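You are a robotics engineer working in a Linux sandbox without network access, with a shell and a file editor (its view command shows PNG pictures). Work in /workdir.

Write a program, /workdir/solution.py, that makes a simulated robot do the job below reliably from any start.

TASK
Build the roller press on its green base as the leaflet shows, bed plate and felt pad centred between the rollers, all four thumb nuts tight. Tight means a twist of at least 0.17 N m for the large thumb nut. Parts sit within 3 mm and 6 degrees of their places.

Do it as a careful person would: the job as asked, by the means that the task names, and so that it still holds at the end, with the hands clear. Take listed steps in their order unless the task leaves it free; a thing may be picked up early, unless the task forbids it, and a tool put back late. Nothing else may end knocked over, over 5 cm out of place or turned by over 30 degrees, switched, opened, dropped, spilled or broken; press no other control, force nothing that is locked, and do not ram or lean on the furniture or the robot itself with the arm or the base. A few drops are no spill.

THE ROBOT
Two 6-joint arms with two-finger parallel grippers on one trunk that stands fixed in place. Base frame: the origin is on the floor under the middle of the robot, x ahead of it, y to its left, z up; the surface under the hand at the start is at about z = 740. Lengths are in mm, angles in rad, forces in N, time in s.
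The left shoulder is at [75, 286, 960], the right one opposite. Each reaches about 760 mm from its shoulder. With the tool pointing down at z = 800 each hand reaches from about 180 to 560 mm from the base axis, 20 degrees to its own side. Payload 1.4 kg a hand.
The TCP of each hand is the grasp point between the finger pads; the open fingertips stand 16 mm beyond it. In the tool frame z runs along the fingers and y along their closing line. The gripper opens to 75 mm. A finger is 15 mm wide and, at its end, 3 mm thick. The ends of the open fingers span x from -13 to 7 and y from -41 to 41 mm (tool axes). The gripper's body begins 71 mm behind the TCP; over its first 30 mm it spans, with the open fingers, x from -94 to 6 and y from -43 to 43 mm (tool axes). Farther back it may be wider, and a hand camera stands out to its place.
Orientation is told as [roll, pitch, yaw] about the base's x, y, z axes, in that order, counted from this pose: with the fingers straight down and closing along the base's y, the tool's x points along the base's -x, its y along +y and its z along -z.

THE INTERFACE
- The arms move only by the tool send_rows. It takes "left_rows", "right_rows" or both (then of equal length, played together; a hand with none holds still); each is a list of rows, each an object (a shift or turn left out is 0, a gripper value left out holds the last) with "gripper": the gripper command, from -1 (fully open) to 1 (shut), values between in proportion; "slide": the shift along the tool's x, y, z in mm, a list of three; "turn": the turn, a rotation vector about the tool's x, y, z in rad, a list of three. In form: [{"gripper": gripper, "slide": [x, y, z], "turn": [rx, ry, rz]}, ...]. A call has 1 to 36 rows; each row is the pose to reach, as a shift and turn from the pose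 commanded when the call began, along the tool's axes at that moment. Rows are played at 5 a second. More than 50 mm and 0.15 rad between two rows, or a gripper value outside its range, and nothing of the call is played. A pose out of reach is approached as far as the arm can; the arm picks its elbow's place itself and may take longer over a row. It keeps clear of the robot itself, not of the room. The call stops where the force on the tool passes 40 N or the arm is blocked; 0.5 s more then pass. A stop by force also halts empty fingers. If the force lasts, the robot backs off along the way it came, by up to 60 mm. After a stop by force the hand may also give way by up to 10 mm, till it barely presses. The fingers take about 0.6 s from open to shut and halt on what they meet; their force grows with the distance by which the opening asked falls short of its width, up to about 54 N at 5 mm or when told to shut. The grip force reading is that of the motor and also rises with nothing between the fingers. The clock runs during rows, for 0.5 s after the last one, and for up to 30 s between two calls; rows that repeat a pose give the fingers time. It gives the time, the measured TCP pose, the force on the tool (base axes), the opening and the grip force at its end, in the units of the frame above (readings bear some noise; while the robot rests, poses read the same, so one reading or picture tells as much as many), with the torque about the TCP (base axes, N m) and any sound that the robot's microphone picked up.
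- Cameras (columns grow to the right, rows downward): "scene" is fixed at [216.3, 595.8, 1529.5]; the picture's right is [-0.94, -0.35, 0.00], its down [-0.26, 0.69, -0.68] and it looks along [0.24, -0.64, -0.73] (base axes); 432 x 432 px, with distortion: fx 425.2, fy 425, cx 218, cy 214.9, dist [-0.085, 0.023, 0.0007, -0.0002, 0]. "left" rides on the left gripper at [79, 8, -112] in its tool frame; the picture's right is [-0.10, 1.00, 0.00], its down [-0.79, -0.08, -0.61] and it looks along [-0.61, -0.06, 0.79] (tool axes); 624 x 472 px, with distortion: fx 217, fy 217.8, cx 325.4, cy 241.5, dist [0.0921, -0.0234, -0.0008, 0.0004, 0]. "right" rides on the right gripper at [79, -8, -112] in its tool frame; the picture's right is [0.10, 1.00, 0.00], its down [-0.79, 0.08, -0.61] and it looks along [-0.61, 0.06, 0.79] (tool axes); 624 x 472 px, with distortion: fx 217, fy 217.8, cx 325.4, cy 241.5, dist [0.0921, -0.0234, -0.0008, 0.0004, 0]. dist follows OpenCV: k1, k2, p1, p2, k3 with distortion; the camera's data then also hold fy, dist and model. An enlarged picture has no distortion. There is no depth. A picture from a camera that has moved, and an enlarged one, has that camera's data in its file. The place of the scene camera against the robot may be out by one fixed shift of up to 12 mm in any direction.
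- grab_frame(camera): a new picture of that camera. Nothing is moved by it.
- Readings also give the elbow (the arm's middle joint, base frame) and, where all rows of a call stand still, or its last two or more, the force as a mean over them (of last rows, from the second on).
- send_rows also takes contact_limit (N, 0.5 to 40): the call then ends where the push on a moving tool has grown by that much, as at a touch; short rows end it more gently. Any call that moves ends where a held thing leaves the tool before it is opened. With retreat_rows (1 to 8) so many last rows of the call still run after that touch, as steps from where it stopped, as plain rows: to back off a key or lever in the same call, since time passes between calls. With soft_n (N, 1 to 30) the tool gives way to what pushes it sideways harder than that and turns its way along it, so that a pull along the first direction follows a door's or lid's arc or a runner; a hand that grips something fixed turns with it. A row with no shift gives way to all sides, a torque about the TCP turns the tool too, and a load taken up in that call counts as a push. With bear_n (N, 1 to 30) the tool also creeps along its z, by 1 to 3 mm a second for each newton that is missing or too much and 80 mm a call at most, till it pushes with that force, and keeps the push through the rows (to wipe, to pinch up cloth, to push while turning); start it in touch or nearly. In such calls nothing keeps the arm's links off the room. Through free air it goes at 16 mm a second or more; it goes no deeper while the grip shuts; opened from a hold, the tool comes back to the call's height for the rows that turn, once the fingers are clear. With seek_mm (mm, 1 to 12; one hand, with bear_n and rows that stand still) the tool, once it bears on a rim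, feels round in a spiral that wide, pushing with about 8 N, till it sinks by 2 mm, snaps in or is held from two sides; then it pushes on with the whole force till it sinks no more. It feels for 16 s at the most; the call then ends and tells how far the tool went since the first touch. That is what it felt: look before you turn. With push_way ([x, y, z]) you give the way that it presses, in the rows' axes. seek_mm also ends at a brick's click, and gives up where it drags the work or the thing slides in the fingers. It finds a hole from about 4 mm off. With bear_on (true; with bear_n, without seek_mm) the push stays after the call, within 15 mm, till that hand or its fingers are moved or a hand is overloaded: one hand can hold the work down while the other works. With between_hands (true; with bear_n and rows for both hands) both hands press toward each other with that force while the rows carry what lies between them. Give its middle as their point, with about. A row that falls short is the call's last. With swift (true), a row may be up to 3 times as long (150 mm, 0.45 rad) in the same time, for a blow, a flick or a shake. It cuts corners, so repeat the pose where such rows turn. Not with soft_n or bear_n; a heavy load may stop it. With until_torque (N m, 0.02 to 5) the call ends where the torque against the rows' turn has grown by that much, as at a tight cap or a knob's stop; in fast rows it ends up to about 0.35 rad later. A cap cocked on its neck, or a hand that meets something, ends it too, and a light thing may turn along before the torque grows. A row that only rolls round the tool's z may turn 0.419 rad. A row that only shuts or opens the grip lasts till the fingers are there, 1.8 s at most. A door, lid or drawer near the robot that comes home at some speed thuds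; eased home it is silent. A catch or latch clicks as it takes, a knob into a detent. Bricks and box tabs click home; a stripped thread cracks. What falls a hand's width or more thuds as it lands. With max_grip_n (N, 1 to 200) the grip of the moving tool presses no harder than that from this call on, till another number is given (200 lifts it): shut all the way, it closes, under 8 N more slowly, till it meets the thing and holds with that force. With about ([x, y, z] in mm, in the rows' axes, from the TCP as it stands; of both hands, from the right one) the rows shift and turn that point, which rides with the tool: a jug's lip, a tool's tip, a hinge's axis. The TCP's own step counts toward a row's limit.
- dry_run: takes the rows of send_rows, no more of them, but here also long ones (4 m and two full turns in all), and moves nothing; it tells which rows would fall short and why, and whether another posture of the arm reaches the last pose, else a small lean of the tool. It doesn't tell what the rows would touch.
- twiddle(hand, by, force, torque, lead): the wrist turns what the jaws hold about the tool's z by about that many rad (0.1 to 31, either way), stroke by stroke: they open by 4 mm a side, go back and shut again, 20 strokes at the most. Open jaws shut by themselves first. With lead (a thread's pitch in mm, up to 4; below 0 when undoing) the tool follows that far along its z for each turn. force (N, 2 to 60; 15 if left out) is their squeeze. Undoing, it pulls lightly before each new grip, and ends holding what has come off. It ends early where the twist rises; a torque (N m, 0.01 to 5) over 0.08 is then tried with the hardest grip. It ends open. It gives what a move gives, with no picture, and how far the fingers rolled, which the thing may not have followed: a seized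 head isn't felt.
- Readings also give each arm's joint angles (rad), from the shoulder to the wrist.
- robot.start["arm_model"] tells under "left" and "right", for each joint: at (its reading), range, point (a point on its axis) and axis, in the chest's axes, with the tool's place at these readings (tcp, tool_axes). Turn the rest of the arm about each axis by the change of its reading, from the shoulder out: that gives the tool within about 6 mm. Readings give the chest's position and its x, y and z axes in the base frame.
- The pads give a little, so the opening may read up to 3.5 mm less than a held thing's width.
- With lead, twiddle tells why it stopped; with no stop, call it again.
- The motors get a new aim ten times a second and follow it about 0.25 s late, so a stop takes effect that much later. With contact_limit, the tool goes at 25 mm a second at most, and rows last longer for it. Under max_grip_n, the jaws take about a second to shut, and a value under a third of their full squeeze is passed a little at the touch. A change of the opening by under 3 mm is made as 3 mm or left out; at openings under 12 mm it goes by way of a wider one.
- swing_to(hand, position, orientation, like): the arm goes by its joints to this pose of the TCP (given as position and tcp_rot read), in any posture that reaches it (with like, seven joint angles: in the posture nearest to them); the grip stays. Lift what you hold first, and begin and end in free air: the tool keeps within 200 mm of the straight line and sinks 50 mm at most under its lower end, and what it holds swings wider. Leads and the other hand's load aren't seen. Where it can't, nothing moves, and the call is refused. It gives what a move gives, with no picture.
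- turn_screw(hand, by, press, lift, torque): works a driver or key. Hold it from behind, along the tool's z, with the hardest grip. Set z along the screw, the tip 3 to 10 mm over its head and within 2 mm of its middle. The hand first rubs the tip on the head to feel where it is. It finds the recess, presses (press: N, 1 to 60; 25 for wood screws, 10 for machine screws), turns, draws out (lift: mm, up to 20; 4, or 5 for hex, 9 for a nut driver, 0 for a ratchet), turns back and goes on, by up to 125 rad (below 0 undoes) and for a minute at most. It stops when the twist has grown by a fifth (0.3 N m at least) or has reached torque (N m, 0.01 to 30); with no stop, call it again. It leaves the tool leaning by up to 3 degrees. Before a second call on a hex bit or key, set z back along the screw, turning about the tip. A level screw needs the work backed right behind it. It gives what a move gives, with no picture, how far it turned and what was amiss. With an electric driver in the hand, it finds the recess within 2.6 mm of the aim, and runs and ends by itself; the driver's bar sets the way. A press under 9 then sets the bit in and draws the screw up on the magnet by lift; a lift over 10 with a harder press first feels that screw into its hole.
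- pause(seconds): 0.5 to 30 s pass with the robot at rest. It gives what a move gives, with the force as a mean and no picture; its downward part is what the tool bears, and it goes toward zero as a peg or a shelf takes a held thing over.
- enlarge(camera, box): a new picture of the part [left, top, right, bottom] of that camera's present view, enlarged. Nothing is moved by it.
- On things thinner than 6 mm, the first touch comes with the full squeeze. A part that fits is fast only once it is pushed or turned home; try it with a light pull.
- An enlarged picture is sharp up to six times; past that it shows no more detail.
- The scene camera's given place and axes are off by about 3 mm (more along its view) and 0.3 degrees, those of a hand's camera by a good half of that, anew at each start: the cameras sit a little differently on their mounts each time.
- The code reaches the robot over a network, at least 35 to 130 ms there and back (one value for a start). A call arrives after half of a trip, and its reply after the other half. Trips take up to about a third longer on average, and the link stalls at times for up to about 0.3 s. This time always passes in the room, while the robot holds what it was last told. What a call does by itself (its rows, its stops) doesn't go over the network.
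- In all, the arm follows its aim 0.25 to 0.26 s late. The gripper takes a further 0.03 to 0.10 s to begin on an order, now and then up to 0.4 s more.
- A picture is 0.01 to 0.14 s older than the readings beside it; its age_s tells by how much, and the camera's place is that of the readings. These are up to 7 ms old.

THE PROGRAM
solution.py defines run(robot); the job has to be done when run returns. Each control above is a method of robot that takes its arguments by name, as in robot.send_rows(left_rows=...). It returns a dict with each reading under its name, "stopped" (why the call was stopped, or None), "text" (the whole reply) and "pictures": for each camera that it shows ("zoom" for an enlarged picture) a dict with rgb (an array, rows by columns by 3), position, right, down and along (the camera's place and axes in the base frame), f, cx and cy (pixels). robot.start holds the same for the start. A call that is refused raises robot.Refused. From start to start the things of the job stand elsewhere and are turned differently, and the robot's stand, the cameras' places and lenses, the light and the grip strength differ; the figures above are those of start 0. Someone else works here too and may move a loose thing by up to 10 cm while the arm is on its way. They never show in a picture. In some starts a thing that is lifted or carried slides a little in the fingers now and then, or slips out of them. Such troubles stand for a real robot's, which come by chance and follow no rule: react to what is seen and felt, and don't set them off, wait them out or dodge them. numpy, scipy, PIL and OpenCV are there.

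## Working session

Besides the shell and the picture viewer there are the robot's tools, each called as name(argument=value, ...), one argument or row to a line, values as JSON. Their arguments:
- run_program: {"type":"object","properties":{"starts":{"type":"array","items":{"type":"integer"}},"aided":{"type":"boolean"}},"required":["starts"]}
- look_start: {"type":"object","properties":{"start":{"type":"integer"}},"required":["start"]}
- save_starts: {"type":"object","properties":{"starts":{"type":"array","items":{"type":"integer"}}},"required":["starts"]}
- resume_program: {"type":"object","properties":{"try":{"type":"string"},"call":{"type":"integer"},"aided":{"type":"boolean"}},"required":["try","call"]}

Start 0 reads:
clock: 0.0
left_position: [263.8, 70.7, 1022.1]
left_tcp_rot: [0.0, -0.007, -0.014]
left_wrist_force: [0.1, 0.0, 0.3]
left_torque: [0.02, -0.04, -0.01]
left_gripper_width: 74.9
left_gripper_force: 0.2
left_joint angles: [0.75, 0.264, 0.0, 1.356, 1.517, 1.576, 0.737]
left_elbow: [124.9, 239.1, 1215.0]
right_position: [320.4, -229.8, 1020.5]
right_tcp_rot: [0.009, 0.003, 0.007]
right_wrist_force: [0.0, 0.3, 0.1]
right_torque: [-0.01, -0.01, 0.01]
right_gripper_width: 74.9
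right_gripper_force: 0.1
right_joint angles: [0.223, 0.168, 0.0, 1.482, 1.494, 1.562, 0.216]
right_elbow: [122.4, -286.1, 1220.1]
chest position: [0.1, 0.0, 960.0]
chest axes: [[1.0, 0.0, 0.0], [0.0, 1.0, 0.0], [0.0, 0.0, 1.0]]
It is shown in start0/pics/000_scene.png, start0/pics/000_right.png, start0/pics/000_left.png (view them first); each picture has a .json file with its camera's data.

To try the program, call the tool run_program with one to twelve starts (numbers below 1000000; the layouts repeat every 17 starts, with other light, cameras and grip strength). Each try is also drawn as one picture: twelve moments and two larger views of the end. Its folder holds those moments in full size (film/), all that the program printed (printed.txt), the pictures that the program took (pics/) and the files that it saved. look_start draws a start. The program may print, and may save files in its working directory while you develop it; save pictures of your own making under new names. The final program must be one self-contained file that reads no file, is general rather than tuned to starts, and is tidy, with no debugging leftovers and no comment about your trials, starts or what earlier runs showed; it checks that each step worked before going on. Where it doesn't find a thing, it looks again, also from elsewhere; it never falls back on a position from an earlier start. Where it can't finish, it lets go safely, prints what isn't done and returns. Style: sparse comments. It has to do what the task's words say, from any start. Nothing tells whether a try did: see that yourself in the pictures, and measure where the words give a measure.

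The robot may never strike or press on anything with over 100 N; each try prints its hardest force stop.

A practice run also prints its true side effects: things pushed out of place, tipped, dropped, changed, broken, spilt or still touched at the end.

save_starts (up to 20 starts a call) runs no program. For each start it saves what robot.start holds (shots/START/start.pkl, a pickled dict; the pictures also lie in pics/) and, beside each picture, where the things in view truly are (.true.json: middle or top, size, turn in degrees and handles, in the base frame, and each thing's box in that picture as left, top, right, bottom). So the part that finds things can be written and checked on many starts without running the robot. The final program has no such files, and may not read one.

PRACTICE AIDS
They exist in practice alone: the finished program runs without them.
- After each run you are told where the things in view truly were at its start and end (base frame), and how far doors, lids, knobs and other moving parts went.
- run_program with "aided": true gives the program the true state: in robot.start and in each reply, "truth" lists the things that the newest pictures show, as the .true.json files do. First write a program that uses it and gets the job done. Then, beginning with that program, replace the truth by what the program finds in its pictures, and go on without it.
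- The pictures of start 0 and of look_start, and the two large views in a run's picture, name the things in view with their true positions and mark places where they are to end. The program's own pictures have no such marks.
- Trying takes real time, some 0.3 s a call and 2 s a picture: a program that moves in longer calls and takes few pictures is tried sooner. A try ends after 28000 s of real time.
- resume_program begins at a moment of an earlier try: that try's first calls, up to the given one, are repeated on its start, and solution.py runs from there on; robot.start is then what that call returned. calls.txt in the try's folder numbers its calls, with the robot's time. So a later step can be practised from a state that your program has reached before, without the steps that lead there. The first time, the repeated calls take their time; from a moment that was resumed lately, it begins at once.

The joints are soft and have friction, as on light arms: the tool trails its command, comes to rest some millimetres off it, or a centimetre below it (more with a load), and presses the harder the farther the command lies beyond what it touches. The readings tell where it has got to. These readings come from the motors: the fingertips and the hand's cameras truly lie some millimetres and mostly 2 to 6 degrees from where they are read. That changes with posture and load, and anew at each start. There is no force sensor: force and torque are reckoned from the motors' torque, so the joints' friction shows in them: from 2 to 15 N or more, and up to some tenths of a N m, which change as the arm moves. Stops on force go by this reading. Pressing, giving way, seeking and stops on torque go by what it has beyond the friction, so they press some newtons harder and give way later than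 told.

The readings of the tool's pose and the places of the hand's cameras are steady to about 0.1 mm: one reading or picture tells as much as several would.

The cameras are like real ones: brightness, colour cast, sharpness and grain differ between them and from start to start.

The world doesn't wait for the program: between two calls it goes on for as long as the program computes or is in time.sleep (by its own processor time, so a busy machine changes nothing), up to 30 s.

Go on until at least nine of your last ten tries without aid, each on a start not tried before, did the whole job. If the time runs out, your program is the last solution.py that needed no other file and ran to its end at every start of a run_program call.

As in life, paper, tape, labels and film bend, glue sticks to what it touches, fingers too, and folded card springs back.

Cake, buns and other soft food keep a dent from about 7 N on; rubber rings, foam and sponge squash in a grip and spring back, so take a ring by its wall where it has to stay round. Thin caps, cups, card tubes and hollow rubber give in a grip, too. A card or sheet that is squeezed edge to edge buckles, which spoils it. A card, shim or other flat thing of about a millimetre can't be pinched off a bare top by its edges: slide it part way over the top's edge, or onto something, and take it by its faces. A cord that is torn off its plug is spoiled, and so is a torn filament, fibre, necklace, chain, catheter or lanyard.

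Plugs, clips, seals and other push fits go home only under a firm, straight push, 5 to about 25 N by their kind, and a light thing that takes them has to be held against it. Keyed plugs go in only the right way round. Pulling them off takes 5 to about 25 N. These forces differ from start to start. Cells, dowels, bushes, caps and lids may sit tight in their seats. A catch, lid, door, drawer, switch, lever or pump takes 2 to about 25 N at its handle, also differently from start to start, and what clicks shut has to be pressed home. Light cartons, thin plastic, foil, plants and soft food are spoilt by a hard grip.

```bash
cd /workdir; ls -laR . | head -50; cat start0/pics/*.json; nproc; free -g; python3 -c "import cv2, scipy, numpy; print(cv2.__version__, scipy.__version__, numpy.__version__)"
```

```text
.:
total 16
drwxr-xr-x  4 agent agent 4096 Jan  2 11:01 .
drwxr-xr-x 22 root  root  4096 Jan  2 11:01 ..
drwxr-xr-x  2 agent agent 4096 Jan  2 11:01 pics
drwxr-xr-x  3 agent agent 4096 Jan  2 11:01 start0

./pics:
total 8
drwxr-xr-x 2 agent agent 4096 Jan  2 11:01 .
drwxr-xr-x 4 agent agent 4096 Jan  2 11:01 ..

./start0:
total 12
drwxr-xr-x 3 agent agent 4096 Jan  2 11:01 .
drwxr-xr-x 4 agent agent 4096 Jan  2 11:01 ..
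drwxr-xr-x 2 agent agent 4096 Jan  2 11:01 pics

./start0/pics:
total 948
drwxr-xr-x 2 agent agent   4096 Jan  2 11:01 .
drwxr-xr-x 3 agent agent   4096 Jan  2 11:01 ..
-rw-r--r-- 1 agent agent    275 Jan  1  1970 000_left.json
-rw-r--r-- 1 agent agent 334990 Jan  1  1970 000_left.png
-rw-r--r-- 1 agent agent    274 Jan  1  1970 000_right.json
-rw-r--r-- 1 agent agent 339449 Jan  1  1970 000_right.png
-rw-r--r-- 1 agent agent    273 Jan  1  1970 000_scene.json
-rw-r--r-- 1 agent agent 273889 Jan  1  1970 000_scene.png
{"position": [185.1, 81.4, 1134.4], "right": [0.1117, 0.9937, -0.0008], "down": [0.7814, -0.0873, 0.6179], "along": [0.614, -0.0697, -0.7862], "f": 217.0, "cx": 325.4, "cy": 241.5, "fy": 217.8, "dist": [0.0921, -0.0234, -0.0008, 0.0004, 0], "model": "radial", "age_s": 0.034}{"position": [242.1, -239.7, 1132.3], "right": [-0.1035, 0.9946, 0.008], "down": [0.7894, 0.0772, 0.609], "along": [0.6051, 0.0694, -0.7931], "f": 217.0, "cx": 325.4, "cy": 241.5, "fy": 217.8, "dist": [0.0921, -0.0234, -0.0008, 0.0004, 0], "model": "radial", "age_s": 0.028}{"position": [216.3, 595.8, 1529.5], "right": [-0.9371, -0.3491, 0.0], "down": [-0.2555, 0.6859, -0.6814], "along": [0.2379, -0.6385, -0.732], "f": 425.2, "cx": 218.0, "cy": 214.9, "fy": 425.0, "dist": [-0.085, 0.023, 0.0007, -0.0002, 0], "model": "radial", "age_s": 0.025}2
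               total        used        free      shared  buff/cache   available
Mem:               3           0           3           0           0           3
Swap:              0           0           0
4.12.0 1.16.1 2.3.5
```

View /workdir/start0/pics/000_scene.png

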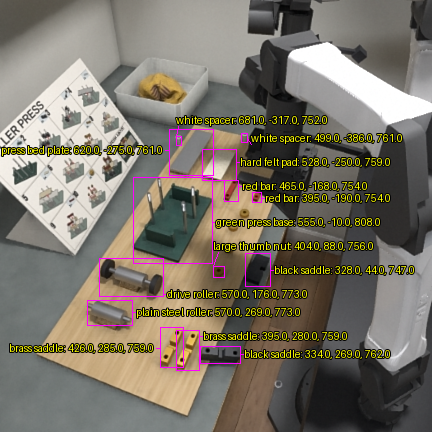

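View /workdir/start0/pics/000_right.png

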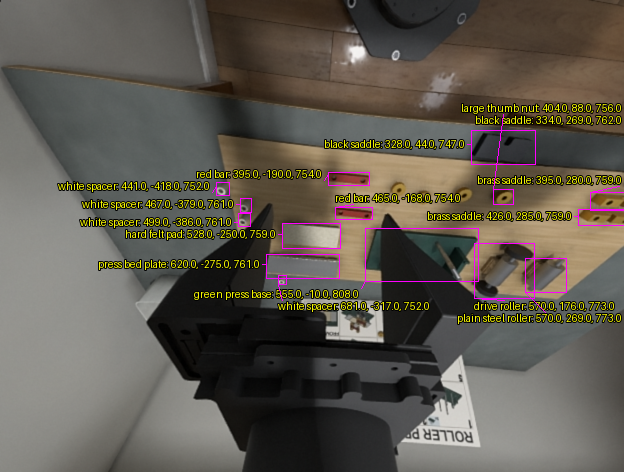

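View /workdir/start0/pics/000_left.png

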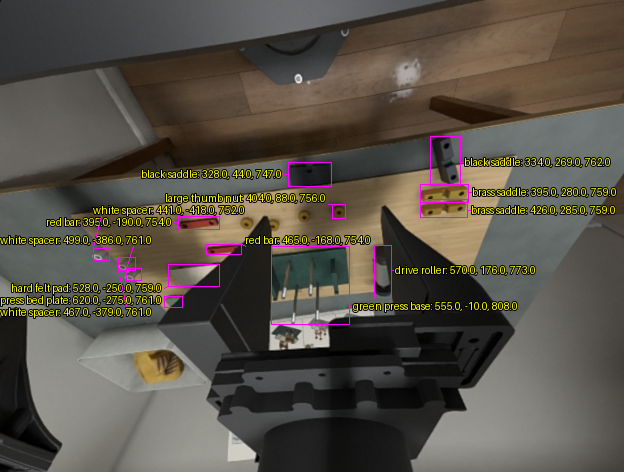

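save_starts(
  starts=[0,1,2,3,4,5,6,7,8,9,10,11,12,13,14,15,16],
)

```text
shots/0: start.pkl, pics/000_scene.true.json, pics/000_right.true.json, pics/000_left.true.json
shots/1: start.pkl, pics/000_scene.true.json, pics/000_right.true.json, pics/000_left.true.json
shots/2: start.pkl, pics/000_scene.true.json, pics/000_right.true.json, pics/000_left.true.json
shots/3: start.pkl, pics/000_scene.true.json, pics/000_right.true.json, pics/000_left.true.json
shots/4: start.pkl, pics/000_scene.true.json, pics/000_right.true.json, pics/000_left.true.json
shots/5: start.pkl, pics/000_scene.true.json, pics/000_right.true.json, pics/000_left.true.json
shots/6: start.pkl, pics/000_scene.true.json, pics/000_right.true.json, pics/000_left.true.json
shots/7: start.pkl, pics/000_scene.true.json, pics/000_right.true.json, pics/000_left.true.json
shots/8: start.pkl, pics/000_scene.true.json, pics/000_right.true.json, pics/000_left.true.json
shots/9: start.pkl, pics/000_scene.true.json, pics/000_right.true.json, pics/000_left.true.json
shots/10: start.pkl, pics/000_scene.true.json, pics/000_right.true.json, pics/000_left.true.json
shots/11: start.pkl, pics/000_scene.true.json, pics/000_right.true.json, pics/000_left.true.json
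shots/12: start.pkl, pics/000_scene.true.json, pics/000_right.true.json, pics/000_left.true.json
shots/13: start.pkl, pics/000_scene.true.json, pics/000_right.true.json, pics/000_left.true.json
shots/14: start.pkl, pics/000_scene.true.json, pics/000_right.true.json, pics/000_left.true.json
shots/15: start.pkl, pics/000_scene.true.json, pics/000_right.true.json, pics/000_left.true.json
shots/16: start.pkl, pics/000_scene.true.json, pics/000_right.true.json, pics/000_left.true.json
```

```bash
cd /workdir; cat > solution.py <<'EOF'
import numpy as np
from PIL import Image
def run(robot):
    s = robot.start
    for k,v in s.items():
        if k not in ('pictures',):
            print(k, v)
    print([m for m in dir(robot) if not m.startswith('__')])
    for name, box in [('a',[0,50,150,260]),('b',[0,90,72,162]),('c',[40,55,112,127]),('d',[0,150,72,222]),('e',[50,110,122,182]),('f',[30,180,102,252]),('g',[80,100,152,172]),('h',[125,170,225,270]),('i',[80,245,180,345]),('j',[150,300,250,400]),('k',[200,190,290,290]),('l',[160,115,260,215])]:
        r = robot.enlarge(camera='scene', box=box)
        print(name, {k:(v.shape if k=='rgb' else v) for k,v in r['pictures']['zoom'].items()}, r['clock'] if 'clock' in r else r.keys())
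    print(r['text'])
EOF
```

```text
(no output)
```

run_program(
  starts=[0],
  aided=true,
)

```text
start 0: the program ran to its end; ended at 1 s after 12 calls; force stops 0; side effects: none; picture: runs/002_start0/film.png
truly, at the start (base frame, mm): green press base middle [555.0, -10.0, 808.0], turned -90.0 degrees; black saddle middle [328.0, 44.0, 747.0], turned 87.0 degrees; brass saddle middle [395.0, 280.0, 759.0], turned -90.0 degrees; red bar middle [395.0, -190.0, 754.0], turned -90.0 degrees; black saddle middle [334.0, 269.0, 762.0], turned 20.0 degrees; brass saddle middle [426.0, 285.0, 759.0], turned -90.0 degrees; red bar middle [465.0, -168.0, 754.0], turned 89.0 degrees; drive roller middle [570.0, 176.0, 773.0], turned -90.0 degrees; press bed plate middle [620.0, -275.0, 761.0], turned -90.0 degrees; hard felt pad middle [528.0, -250.0, 759.0], turned -90.0 degrees; plain steel roller middle [570.0, 269.0, 773.0], turned -90.0 degrees; white spacer middle [499.0, -386.0, 761.0], turned 40.0 degrees; white spacer middle [441.0, -418.0, 752.0], turned -41.0 degrees; white spacer middle [467.0, -379.0, 761.0], turned 165.0 degrees; white spacer middle [681.0, -317.0, 752.0], turned -172.0 degrees; large thumb nut middle [404.0, 88.0, 756.0], turned 170.0 degrees
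truly, at the end (base frame, mm): green press base middle [555.0, -10.0, 808.0], turned -90.0 degrees; black saddle middle [328.0, 44.0, 747.0], turned 87.0 degrees; brass saddle middle [395.0, 280.0, 759.0], turned -90.0 degrees; red bar middle [395.0, -190.0, 754.0], turned -90.0 degrees; black saddle middle [334.0, 269.0, 762.0], turned 20.0 degrees; brass saddle middle [426.0, 285.0, 759.0], turned -90.0 degrees; red bar middle [465.0, -168.0, 754.0], turned 89.0 degrees; drive roller middle [570.0, 176.0, 773.0], turned -90.0 degrees; press bed plate middle [620.0, -275.0, 761.0], turned -90.0 degrees; hard felt pad middle [528.0, -250.0, 759.0], turned -90.0 degrees; plain steel roller middle [570.0, 269.0, 773.0], turned -90.0 degrees; white spacer middle [499.0, -386.0, 761.0], turned 40.0 degrees; white spacer middle [441.0, -418.0, 752.0], turned -41.0 degrees; white spacer middle [467.0, -379.0, 761.0], turned 165.0 degrees; white spacer middle [681.0, -317.0, 752.0], turned -172.0 degrees; large thumb nut middle [404.0, 88.0, 756.0], turned 170.0 degrees
.9371, -0.3491,  0.    ]), 'down': array([-0.2555,  0.6859, -0.6814]), 'along': array([ 0.2379, -0.6385, -0.732 ]), 'f': 2466.4, 'cx': 1108.7, 'cy': 209.9, 'age_s': 0.023, 'rgb': (432, 432, 3)} dict_keys(['stopped', 'text', '5.80 times; it has an f, cx and cy of its own', 'truth', 'pictures'])
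g {'position': array([ 216.3,  595.8, 1529.5]), 'right': array([-0.9371, -0.3491,  0.    ]), 'down': array([-0.2555,  0.6859, -0.6814]), 'along': array([ 0.2379, -0.6385, -0.732 ]), 'f': 2485.9, 'cx': 819.0, 'cy': 683.1, 'age_s': 0.023, 'rgb': (432, 432, 3)} dict_keys(['stopped', 'text', '5.85 times; it has an f, cx and cy of its own', 'truth', 'pictures'])
h {'position': array([ 216.3,  595.8, 1529.5]), 'right': array([-0.9371, -0.3491,  0.    ]), 'down': array([-0.2555,  0.6859, -0.6814]), 'along': array([ 0.2379, -0.6385, -0.732 ]), 'f': 1826.7, 'cx': 401.6, 'cy': 193.8, 'age_s': 0.023, 'rgb': (432, 432, 3)} dict_keys(['stopped', 'text', '4.30 times; it has an f, cx and cy of its own', 'truth', 'pictures'])
i {'position': array([ 216.3,  595.8, 1529.5]), 'right': array([-0.9371, -0.3491,  0.    ]), 'down': array([-0.2555,  0.6859, -0.6814]), 'along': array([ 0.2379, -0.6385, -0.732 ]), 'f': 1796.8, 'cx': 592.6, 'cy': -127.2, 'age_s': 0.053, 'rgb': (432, 432, 3)} dict_keys(['stopped', 'text', '4.23 times; it has an f, cx and cy of its own', 'truth', 'pictures'])
j {'position': array([ 216.3,  595.8, 1529.5]), 'right': array([-0.9371, -0.3491,  0.    ]), 'down': array([-0.2555,  0.6859, -0.6814]), 'along': array([ 0.2379, -0.6385, -0.732 ]), 'f': 1785.2, 'cx': 292.8, 'cy': -358.7, 'age_s': 0.03, 'rgb': (432, 432, 3)} dict_keys(['stopped', 'text', '4.20 times; it has an f, cx and cy of its own', 'truth', 'pictures'])
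k {'position': array([ 216.3,  595.8, 1529.5]), 'right': array([-0.9371, -0.3491,  0.    ]), 'down': array([-0.2555,  0.6859, -0.6814]), 'along': array([ 0.2379, -0.6385, -0.732 ]), 'f': 1828.2, 'cx': 99.1, 'cy': 107.3, 'age_s': 0.05, 'rgb': (432, 432, 3)} dict_keys(['stopped', 'text', '4.30 times; it has an f, cx and cy of its own', 'truth', 'pictures'])
l {'position': array([ 216.3,  595.8, 1529.5]), 'right': array([-0.9371, -0.3491,  0.    ]), 'down': array([-0.2555,  0.6859, -0.6814]), 'along': array([ 0.2379, -0.6385, -0.732 ]), 'f': 1823.7, 'cx': 250.3, 'cy': 431.5, 'age_s': 0.037, 'rgb': (432, 432, 3)} dict_keys(['stopped', 'text', '4.29 times; it has an f, cx and cy of its own', 'truth', 'pictures'])
4.29 times; it has an f, cx and cy of its own
```

```bash
cd /workdir; ls -R runs | head -60; head -c 9000 runs/002_start0/printed.txt; echo; cat shots/0/pics/000_scene.true.json
```

```text
runs:
002_start0

runs/002_start0:
calls.txt
film
film.png
pics
printed.txt
solution.py

runs/002_start0/film:
00_0s.png
01_0s.png
02_0s.png
03_0s.png
04_0s.png
05_0s.png
06_1s.png
07_1s.png
08_1s.png
09_1s.png
10_1s.png
11_1s.png

runs/002_start0/pics:
000_left.json
000_left.png
000_right.json
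000_right.png
000_scene.json
000_scene.png
001_zoom.json
001_zoom.png
002_zoom.json
002_zoom.png
003_zoom.json
003_zoom.png
004_zoom.json
004_zoom.png
005_zoom.json
005_zoom.png
006_zoom.json
006_zoom.png
007_zoom.json
007_zoom.png
008_zoom.json
008_zoom.png
009_zoom.json
009_zoom.png
010_zoom.json
010_zoom.png
011_zoom.json
011_zoom.png
012_zoom.json
012_zoom.png
stopped None
text clock: 0.0
left_position: [263.8, 70.7, 1022.1]
left_tcp_rot: [0.0, -0.007, -0.014]
left_wrist_force: [0.1, 0.0, 0.3]
left_torque: [0.02, -0.04, -0.01]
left_gripper_width: 74.9
left_gripper_force: 0.2
left_joint angles: [0.75, 0.264, 0.0, 1.356, 1.517, 1.576, 0.737]
left_elbow: [124.9, 239.1, 1215.0]
right_position: [320.4, -229.8, 1020.5]
right_tcp_rot: [0.009, 0.003, 0.007]
right_wrist_force: [0.0, 0.3, 0.1]
right_torque: [-0.01, -0.01, 0.01]
right_gripper_width: 74.9
right_gripper_force: 0.1
right_joint angles: [0.223, 0.168, 0.0, 1.482, 1.494, 1.562, 0.216]
right_elbow: [122.4, -286.1, 1220.1]
chest position: [0.1, 0.0, 960.0]
chest axes: [[1.0, 0.0, 0.0], [0.0, 1.0, 0.0], [0.0, 0.0, 1.0]]
clock 0.0
left_position [263.8, 70.7, 1022.1]
left_tcp_rot [0.0, -0.007, -0.014]
left_wrist_force [0.1, 0.0, 0.3]
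left_torque [0.02, -0.04, -0.01]
left_gripper_width 74.9
left_gripper_force 0.2
left_joint angles [0.75, 0.264, 0.0, 1.356, 1.517, 1.576, 0.737]
left_elbow [124.9, 239.1, 1215.0]
right_position [320.4, -229.8, 1020.5]
right_tcp_rot [0.009, 0.003, 0.007]
right_wrist_force [0.0, 0.3, 0.1]
right_torque [-0.01, -0.01, 0.01]
right_gripper_width 74.9
right_gripper_force 0.1
right_joint angles [0.223, 0.168, 0.0, 1.482, 1.494, 1.562, 0.216]
right_elbow [122.4, -286.1, 1220.1]
chest position [0.1, 0.0, 960.0]
chest axes [[1.0, 0.0, 0.0], [0.0, 1.0, 0.0], [0.0, 0.0, 1.0]]
truth [{'name': 'green press base', 'centre': [555.0, -10.0, 808.0], 'size': [210.0, 116.0, 118.0], 'yaw': -90.0, 'tilt': 0, 'foot_top_z': [749.0, 867.0]}, {'name': 'black saddle', 'centre': [328.0, 44.0, 747.0], 'size': [72.0, 14.0, 32.0], 'yaw': 87.0, 'tilt': 90, 'foot_top_z': [740.0, 754.0]}, {'name': 'brass saddle', 'centre': [395.0, 280.0, 759.0], 'size': [72.0, 14.0, 20.0], 'yaw': -90.0, 'tilt': 0, 'foot_top_z': [749.0, 769.0]}, {'name': 'red bar', 'centre': [395.0, -190.0, 754.0], 'size': [72.0, 14.0, 10.0], 'yaw': -90.0, 'tilt': 0, 'foot_top_z': [749.0, 759.0]}, {'name': 'black saddle', 'centre': [334.0, 269.0, 762.0], 'size': [72.0, 14.0, 32.0], 'yaw': 20.0, 'tilt': 10, 'foot_top_z': [740.0, 785.0]}, {'name': 'brass saddle', 'centre': [426.0, 285.0, 759.0], 'size': [72.0, 14.0, 20.0], 'yaw': -90.0, 'tilt': 0, 'foot_top_z': [749.0, 769.0]}, {'name': 'red bar', 'centre': [465.0, -168.0, 754.0], 'size': [72.0, 14.0, 10.0], 'yaw': 89.0, 'tilt': 0, 'foot_top_z': [749.0, 759.0]}, {'name': 'drive roller', 'centre': [570.0, 176.0, 773.0], 'size': [44.0, 128.0, 44.0], 'yaw': -90.0, 'tilt': 3, 'foot_top_z': [750.0, 796.0]}, {'name': 'press bed plate', 'centre': [620.0, -275.0, 761.0], 'size': [190.0, 56.0, 8.0],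 'yaw': -90.0, 'tilt': 0, 'foot_top_z': [757.0, 765.0]}, {'name': 'hard felt pad', 'centre': [528.0, -250.0, 759.0], 'size': [120.0, 54.0, 4.0], 'yaw': -90.0, 'tilt': 0, 'foot_top_z': [757.0, 761.0]}, {'name': 'plain steel roller', 'centre': [570.0, 269.0, 773.0], 'size': [30.0, 98.0, 30.0], 'yaw': -90.0, 'tilt': 4, 'foot_top_z': [757.0, 789.0]}, {'name': 'white spacer', 'centre': [499.0, -386.0, 761.0], 'size': [15.0, 15.0, 24.0], 'yaw': 40.0, 'tilt': 0, 'foot_top_z': [749.0, 773.0]}, {'name': 'white spacer', 'centre': [441.0, -418.0, 752.0], 'size': [15.0, 15.0, 24.0], 'yaw': -41.0, 'tilt': 0, 'foot_top_z': [740.0, 764.0]}, {'name': 'white spacer', 'centre': [467.0, -379.0, 761.0], 'size': [15.0, 15.0, 24.0], 'yaw': 165.0, 'tilt': 0, 'foot_top_z': [749.0, 773.0]}, {'name': 'white spacer', 'centre': [681.0, -317.0, 752.0], 'size': [15.0, 15.0, 24.0], 'yaw': -172.0, 'tilt': 0, 'foot_top_z': [740.0, 764.0]}, {'name': 'large thumb nut', 'centre': [404.0, 88.0, 756.0], 'size': [24.0, 24.0, 14.0], 'yaw': 170.0, 'tilt': 0, 'foot_top_z': [749.0, 763.0]}]
arm_model {'left': {'at': [0.74997, 0.26389, 0.0, 1.35577, 1.51617, 1.57551, 0.73653], 'range': [[-2.58309, 3.01942], [-1.53589, 2.05949], [0.0, 0.0], [0.03491, 3.05433], [-1.53589, 1.53589], [0.03491, 3.10669], [-2.05949, 2.05949]], 'point': [[60.0, 300.0, -40.9], [74.6, 286.3, 0.0], [74.6, 286.3, 0.0], [125.0, 239.4, 254.9], [306.2, 70.6, 302.8], [335.4, 43.4, 229.1], [306.8, 70.3, 193.5]], 'axis': [[0.0, 0.0, -1.0], [0.6816, 0.7317, 0.0], [0.0, 0.0, 0.0], [0.6816, 0.7317, 0.0], [0.6816, 0.7317, 0.0], [0.7317, -0.6816, 0.0058], [-0.0075, 0.0005, 1.0]], 'slides': [False, False, False, False, False, False, False], 'tcp': [263.8, 70.9, 62.2], 'tool_axes': [[-0.9999, 0.0133, -0.0075], [0.0133, 0.9999, -0.0004], [0.0075, -0.0005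, -1.0]]}, 'right': {'at': [0.22305, 0.16755, 0.0, 1.48231, 1.494, 1.5612, 0.21625], 'range': [[-2.58309, 3.01942], [-1.53589, 2.05949], [0.0, 0.0], [0.03491, 3.05433], [-1.53589, 1.53589], [0.03491, 3.10669], [-2.05949, 2.05949]], 'point': [[60.0, -300.0, -40.9], [79.5, -295.6, 0.0], [79.5, -295.6, 0.0], [122.4, -285.8, 260.3], [365.2, -230.7, 300.8], [403.6, -222.0, 226.7], [364.9, -230.5, 191.5]], 'axis': [[0.0, 0.0, 1.0], [-0.2213, 0.9752, 0.0], [0.0, 0.0, 0.0], [-0.2213, 0.9752, 0.0], [-0.2213, 0.9752, 0.0], [-0.9752, -0.2213, 0.0023], [-0.0044, 0.0088, -1.0]], 'slides': [False, False, False, False, False, False, False], 'tcp': [320.4, -229.6, 60.7], 'tool_axes': [[-1.0, -0.0069, 0.0043], [-0.0069, 0.9999, 0.0089], [-0.0044, 0.0088, -1.0]]}}
['Refused', '_answer', '_n', 'start']
a {'position': array([ 216.3,  595.8, 1529.5]), 'right': array([-0.9371, -0.3491,  0.    ]), 'down': array([-0.2555,  0.6859, -0.6814]), 'along': array([ 0.2379, -0.6385, -0.732 ]), 'f': 846.8, 'cx': 452.7, 'cy': 340.2, 'age_s': 0.029, 'rgb': (432, 432, 3)} dict_keys(['stopped', 'text', '1.99 times; it has an f, cx and cy of its own', 'truth', 'pictures'])
b {'position': array([ 216.3,  595.8, 1529.5]), 'right': array([-0.9371, -0.3491,  0.    ]), 'down': array([-0.2555,  0.6859, -0.6814]), 'along': array([ 0.2379, -0.6385, -0.732 ]), 'f': 2393.9, 'cx': 1262.9, 'cy': 729.1, 'age_s': 0.029, 'rgb': (432, 432, 3)} dict_keys(['stopped', 'text', '5.63 times; it has an f, cx and cy of its own', 'truth', 'pictures'])
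c {'position': array([ 216.3,  595.8, 1529.5]), 'right': array([-0.9371, -0.3491,  0.    ]), 'down': array([-0.2555,  0.6859, -0.6814]), 'along': array([ 0.2379, -0.6385, -0.732 ]), 'f': 2422.9, 'cx': 1041.5, 'cy': 937.3, 'age_s': 0.039, 'rgb': (432, 432, 3)} dict_keys(['stopped', 'text', '5.70 times; it has an f, cx and cy of its own', 'truth', 'pictures'])
d {'position': array([ 216.3,  595.8, 1529.5]), 'right': array([-0.9371, -0.3491,  0.    ]), 'down': array([-0.2555,  0.6859, -0.6814]), 'along': array([ 0.2379, -0.6385, -0.732 ]), 'f': 2425.6, 'cx': 1273.0, 'cy': 385.4, 'age_s': 0.026, 'rgb': (432, 432, 3)} dict_keys(['stopped', 'text', '5.70 times; it has an f, cx and cy of its own', 'truth', 'pictures'])
e {'position': array([ 216.3,  595.8, 1529.5]), 'right': array([-0.9371, -0.3491,  0.    ]), 'down': array([-0.2555,  0.6859, -0.6814]), 'along': array([ 0.2379, -0.6385, -0.732 ]), 'f': 2460.9, 'cx': 990.2, 'cy': 621.3, 'age_s': 0.026, 'rgb': (432, 432, 3)} dict_keys(['stopped', 'text', '5.79 times; it has an f, cx and cy of its own', 'truth', 'pictures'])
f {'position': array([ 216.3,  595.8, 1529.5]), 'right': array([-0.9371, -0.3491,  0.    ]), 'down': array([-0.2555,  0.6859, -0.6814]), 'along': array([ 0.2379, -0.6385, -0.732 ]), 'f': 2466.4, 'cx': 1108.7, 'cy': 209.9, 'age_s': 0.023, 'rgb': (432, 432, 3)} dict_keys(['stopped', 'text', '5.80 times; it has an f, cx and cy of its own', 'truth', 'pictures'])
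g {'position': array([ 216.3,  595.8, 1529.5]), 'right': array([-0.9371, -0.3491,  0.    ]), 'down': array([-0.2555,  0.6859, -0.6814]), 'along': array([ 0.2379, -0.6385, -0.732 ]), 'f': 2485.9, 'cx': 819.0, 'cy': 683.1, 'age_s': 0.023, 'rgb': (432, 432, 3)} dict_keys(['stopped', 'text', '5.85 times; it has an f, cx and cy of its own', 'truth', 'pictures'])
h {'position': array([ 216.3,  595.8, 1529.5]), 'right': array([-0.9371, -0.3491,  0.    ]), 'down': array([-0.2555,  0.6859, -0.6814]), 'along': array([ 0.2379, -0.6385, -0.732 ]), 'f': 1826.7, 'cx': 401.6, 'cy': 193.8, 'age_s': 0.023, 'rgb': (432, 432, 3)} dict_keys(['stopped', 'text', '4.30 times; it has an f, cx and cy of its own', 'truth', 'pictures'])
i {'position': array([ 216.3,  595.8, 1529.5]), 'right': array([-0.9371, -0.3491,  0.    ]), 'down': array([-0.2555,  0.6859, -0.6814]), 'along': array([ 0.2379, -0.6385, -0.732 ]), 'f': 1796.8, 'cx': 592.6, 'cy': -127.2, 'age_s': 0.053, 'rgb': (432, 432, 3)} dict_keys(['stopped', 'text', '4.23 times; it has an f, cx and cy of its own', 'truth', 'pictures'])
j {'position': array([ 216.3,  595.8, 1529.5]), 'right': array([-0.9371, -0.3491,  0.    ]), 'down': array([-0.2555,  0.6859, -0.6814]), 'along': array([ 0.2379, -0.6385, -0.732 ]), 'f': 1785.2, 'cx': 292.8, 'cy': -358.7, 'age_s': 0.03, 'rgb': (432, 432, 3)} dict_keys(['stopped', 'text', '4.20 times; it has an f, cx and cy of its own', 'truth', 'pictures'])
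k {'position': array([ 216.3,  595.8, 1529.5]), 'right': array([-0.9371, -0.3491,  0.    ]), 'down': array([-0.2555,  0.6859, -0.6814]), 'along': array([ 0.2379, -0.6
{"time_s": 0.0, "things": [{"name": "green press base", "centre": [555.0, -10.0, 808.0], "size": [210.0, 116.0, 118.0], "yaw": -90.0, "tilt": 0, "foot_top_z": [749.0, 867.0], "box": [133, 177, 212, 263]}, {"name": "black saddle", "centre": [328.0, 44.0, 747.0], "size": [72.0, 14.0, 32.0], "yaw": 87.0, "tilt": 90, "foot_top_z": [740.0, 754.0], "box": [245, 253, 270, 286]}, {"name": "brass saddle", "centre": [395.0, 280.0, 759.0], "size": [72.0, 14.0, 20.0], "yaw": -90.0, "tilt": 0, "foot_top_z": [749.0, 769.0], "box": [176, 330, 199, 370]}, {"name": "red bar", "centre": [395.0, -190.0, 754.0], "size": [72.0, 14.0, 10.0], "yaw": -90.0, "tilt": 0, "foot_top_z": [749.0, 759.0], "box": [252, 192, 261, 202]}, {"name": "black saddle", "centre": [334.0, 269.0, 762.0], "size": [72.0, 14.0, 32.0], "yaw": 20.0, "tilt": 10, "foot_top_z": [740.0, 785.0], "box": [200, 346, 240, 363]}, {"name": "brass saddle", "centre": [426.0, 285.0, 759.0], "size": [72.0, 14.0, 20.0], "yaw": -90.0, "tilt": 0, "foot_top_z": [749.0, 769.0], "box": [160, 327, 183, 367]}, {"name": "red bar", "centre": [465.0, -168.0, 754.0], "size": [72.0, 14.0, 10.0], "yaw": 89.0, "tilt": 0, "foot_top_z": [749.0, 759.0], "box": [224, 180, 238, 201]}, {"name": "drive roller", "centre": [570.0, 176.0, 773.0], "size": [44.0, 128.0, 44.0], "yaw": -90.0, "tilt": 3, "foot_top_z": [750.0, 796.0], "box": [99, 258, 163, 296]}, {"name": "press bed plate", "centre": [620.0, -275.0, 761.0], "size": [190.0, 56.0, 8.0], "yaw": -90.0, "tilt": 0, "foot_top_z": [757.0, 765.0], "box": [169, 129, 213, 175]}, {"name": "hard felt pad", "centre": [528.0, -250.0, 759.0], "size":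 [120.0, 54.0, 4.0], "yaw": -90.0, "tilt": 0, "foot_top_z": [757.0, 761.0], "box": [202, 149, 236, 180]}, {"name": "plain steel roller", "centre": [570.0, 269.0, 773.0], "size": [30.0, 98.0, 30.0], "yaw": -90.0, "tilt": 4, "foot_top_z": [757.0, 789.0], "box": [87, 300, 132, 325]}, {"name": "white spacer", "centre": [499.0, -386.0, 761.0], "size": [15.0, 15.0, 24.0], "yaw": 40.0, "tilt": 0, "foot_top_z": [749.0, 773.0], "box": [241, 133, 247, 142]}, {"name": "white spacer", "centre": [441.0, -418.0, 752.0], "size": [15.0, 15.0, 24.0], "yaw": -41.0, "tilt": 0, "foot_top_z": [740.0, 764.0]}, {"name": "white spacer", "centre": [467.0, -379.0, 761.0], "size": [15.0, 15.0, 24.0], "yaw": 165.0, "tilt": 0, "foot_top_z": [749.0, 773.0]}, {"name": "white spacer", "centre": [681.0, -317.0, 752.0], "size": [15.0, 15.0, 24.0], "yaw": -172.0, "tilt": 0, "foot_top_z": [740.0, 764.0], "box": [176, 136, 181, 145]}, {"name": "large thumb nut", "centre": [404.0, 88.0, 756.0], "size": [24.0, 24.0, 14.0], "yaw": 170.0, "tilt": 0, "foot_top_z": [749.0, 763.0], "box": [213, 266, 224, 277]}]}
```

View /workdir/runs/002_start0/film.png

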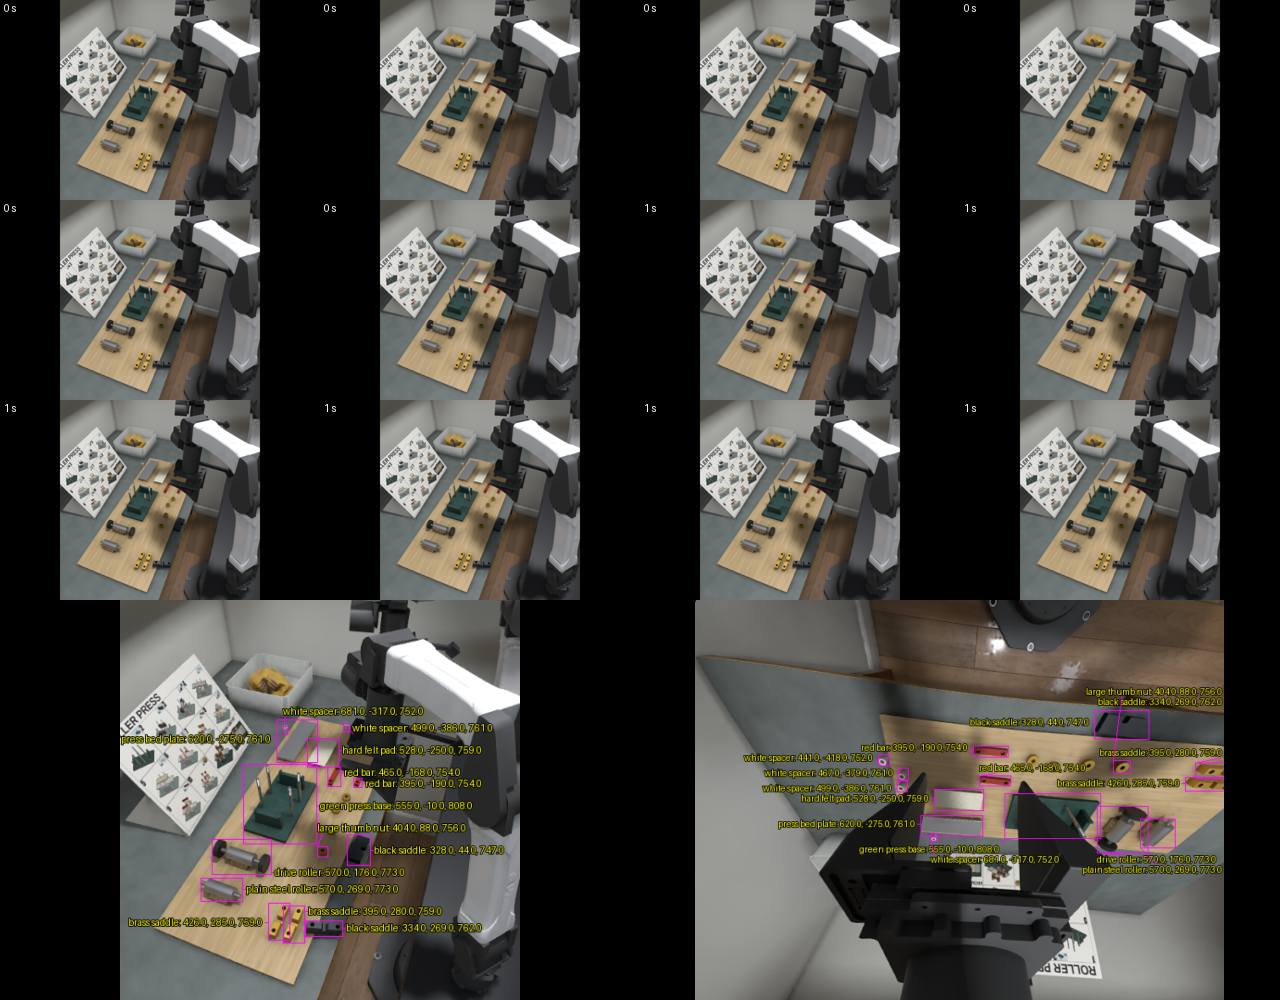

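```bash
cd /workdir; mkdir -p tmp; cat > mont.py <<'EOF'
import sys, cv2, numpy as np
def mont(files, out, cols=3, scale=1.0, label=True):
    ims=[cv2.imread(f) if isinstance(f,str) else f for f in files]
    h=max(i.shape[0] for i in ims); w=max(i.shape[1] for i in ims)
    rows=(len(ims)+cols-1)//cols
    M=np.zeros((rows*h,cols*w,3),np.uint8)
    for k,i in enumerate(ims):
        r,c=divmod(k,cols); M[r*h:r*h+i.shape[0],c*w:c*w+i.shape[1]]=i
        if label and isinstance(files[k],str):
            cv2.putText(M,'/'.join(files[k].split('/')[-3::2]),(c*w+3,r*h+14),0,0.45,(0,255,255),1)
    if scale!=1: M=cv2.resize(M,None,fx=scale,fy=scale,interpolation=cv2.INTER_AREA if scale<1 else cv2.INTER_CUBIC)
    cv2.imwrite(out,M)
if __name__=='__main__':
    out=sys.argv[1]; cols=int(sys.argv[2]); scale=float(sys.argv[3])
    mont(sys.argv[4:],out,cols,scale)
EOF
python3 mont.py tmp/m.png 3 1 runs/002_start0/pics/00[1-6]_zoom.png; python3 mont.py tmp/m2.png 3 1 runs/002_start0/pics/00[7-9]_zoom.png runs/002_start0/pics/01*_zoom.png
python3 - <<'EOF'
import json,glob
for s in range(17):
    d={}
    for c in ('scene','left','right'):
        for t in json.load(open(f'/workdir/shots/{s}/pics/000_{c}.true.json'))['things']:
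            d[(t['name'],tuple(t['centre']))]=t
    print('---',s)
    for k in sorted(d):
        t=d[k]; print('  ',t['name'],[int(x) for x in t['centre']],int(t['yaw']),t['tilt'], t['size'] if s==0 or 'nut' in t['name'] else '')
    if s>=3: break
EOF
```

```text
--- 0
   black saddle [328, 44, 747] 87 90 [72.0, 14.0, 32.0]
   black saddle [334, 269, 762] 20 10 [72.0, 14.0, 32.0]
   brass saddle [395, 280, 759] -90 0 [72.0, 14.0, 20.0]
   brass saddle [426, 285, 759] -90 0 [72.0, 14.0, 20.0]
   drive roller [570, 176, 773] -90 3 [44.0, 128.0, 44.0]
   green press base [555, -10, 808] -90 0 [210.0, 116.0, 118.0]
   hard felt pad [528, -250, 759] -90 0 [120.0, 54.0, 4.0]
   large thumb nut [404, 88, 756] 170 0 [24.0, 24.0, 14.0]
   plain steel roller [570, 269, 773] -90 4 [30.0, 98.0, 30.0]
   press bed plate [620, -275, 761] -90 0 [190.0, 56.0, 8.0]
   red bar [395, -190, 754] -90 0 [72.0, 14.0, 10.0]
   red bar [465, -168, 754] 89 0 [72.0, 14.0, 10.0]
   white spacer [441, -418, 752] -41 0 [15.0, 15.0, 24.0]
   white spacer [467, -379, 761] 165 0 [15.0, 15.0, 24.0]
   white spacer [499, -386, 761] 40 0 [15.0, 15.0, 24.0]
   white spacer [681, -317, 752] -172 0 [15.0, 15.0, 24.0]
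--- 1
   black saddle [272, 258, 747] -74 90 
   black saddle [397, 220, 765] -90 0 
   brass saddle [341, 355, 759] 141 0 
   brass saddle [397, 330, 759] -90 0 
   drive roller [520, 226, 773] -90 3 
   green press base [505, 40, 808] -90 0 
   hard felt pad [478, -200, 759] -90 0 
   large thumb nut [355, 127, 756] -90 0 [24.0, 24.0, 14.0]
   plain steel roller [520, 319, 773] -90 4 
   press bed plate [570, -225, 761] -90 0 
   red bar [363, -158, 754] 89 0 
   red bar [556, -104, 754] 7 0 
   white spacer [324, -292, 761] -180 0 
   white spacer [340, -357, 761] 93 0 
   white spacer [428, -319, 761] 179 0 
   white spacer [478, -301, 761] 66 0 
--- 2
   black saddle [365, 115, 765] -86 0 
   black saddle [406, 216, 765] -177 0 
   brass saddle [357, 375, 759] 33 0 
   brass saddle [457, 393, 759] -9 0 
   drive roller [570, 226, 773] -90 3 
   green press base [555, 40, 808] -90 0 
   hard felt pad [528, -200, 759] -90 0 
   large thumb nut [405, 127, 756] -90 0 [24.0, 24.0, 14.0]
   plain steel roller [570, 319, 773] -90 4 
   press bed plate [620, -225, 761] -90 0 
   red bar [395, -140, 754] -90 0 
   red bar [461, -164, 754] -60 0 
   white spacer [427, -241, 761] -157 0 
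   white spacer [460, -244, 761] -101 0 
   white spacer [518, -290, 761] -45 0 
   white spacer [693, -292, 752] 36 0 
--- 3
   black saddle [280, 420, 756] -92 0 
   black saddle [306, 77, 765] -70 0 
   brass saddle [348, 462, 759] -93 0 
   brass saddle [398, 499, 759] 127 0 
   drive roller [520, 326, 773] -90 3 
   green press base [516, 145, 808] -89 0 
   hard felt pad [478, -100, 759] -90 0 
   large thumb nut [355, 227, 756] -90 0 [24.0, 24.0, 14.0]
   plain steel roller [520, 419, 773] -90 4 
   press bed plate [570, -125, 761] -90 0 
   red bar [340, -66, 754] 106 0 
   red bar [397, -40, 754] -90 0 
   white spacer [334, -153, 761] 126 0 
   white spacer [412, -211, 761] -146 0 
   white spacer [472, -219, 761] -111 0 
   white spacer [510, -246, 761] -161 0 
```

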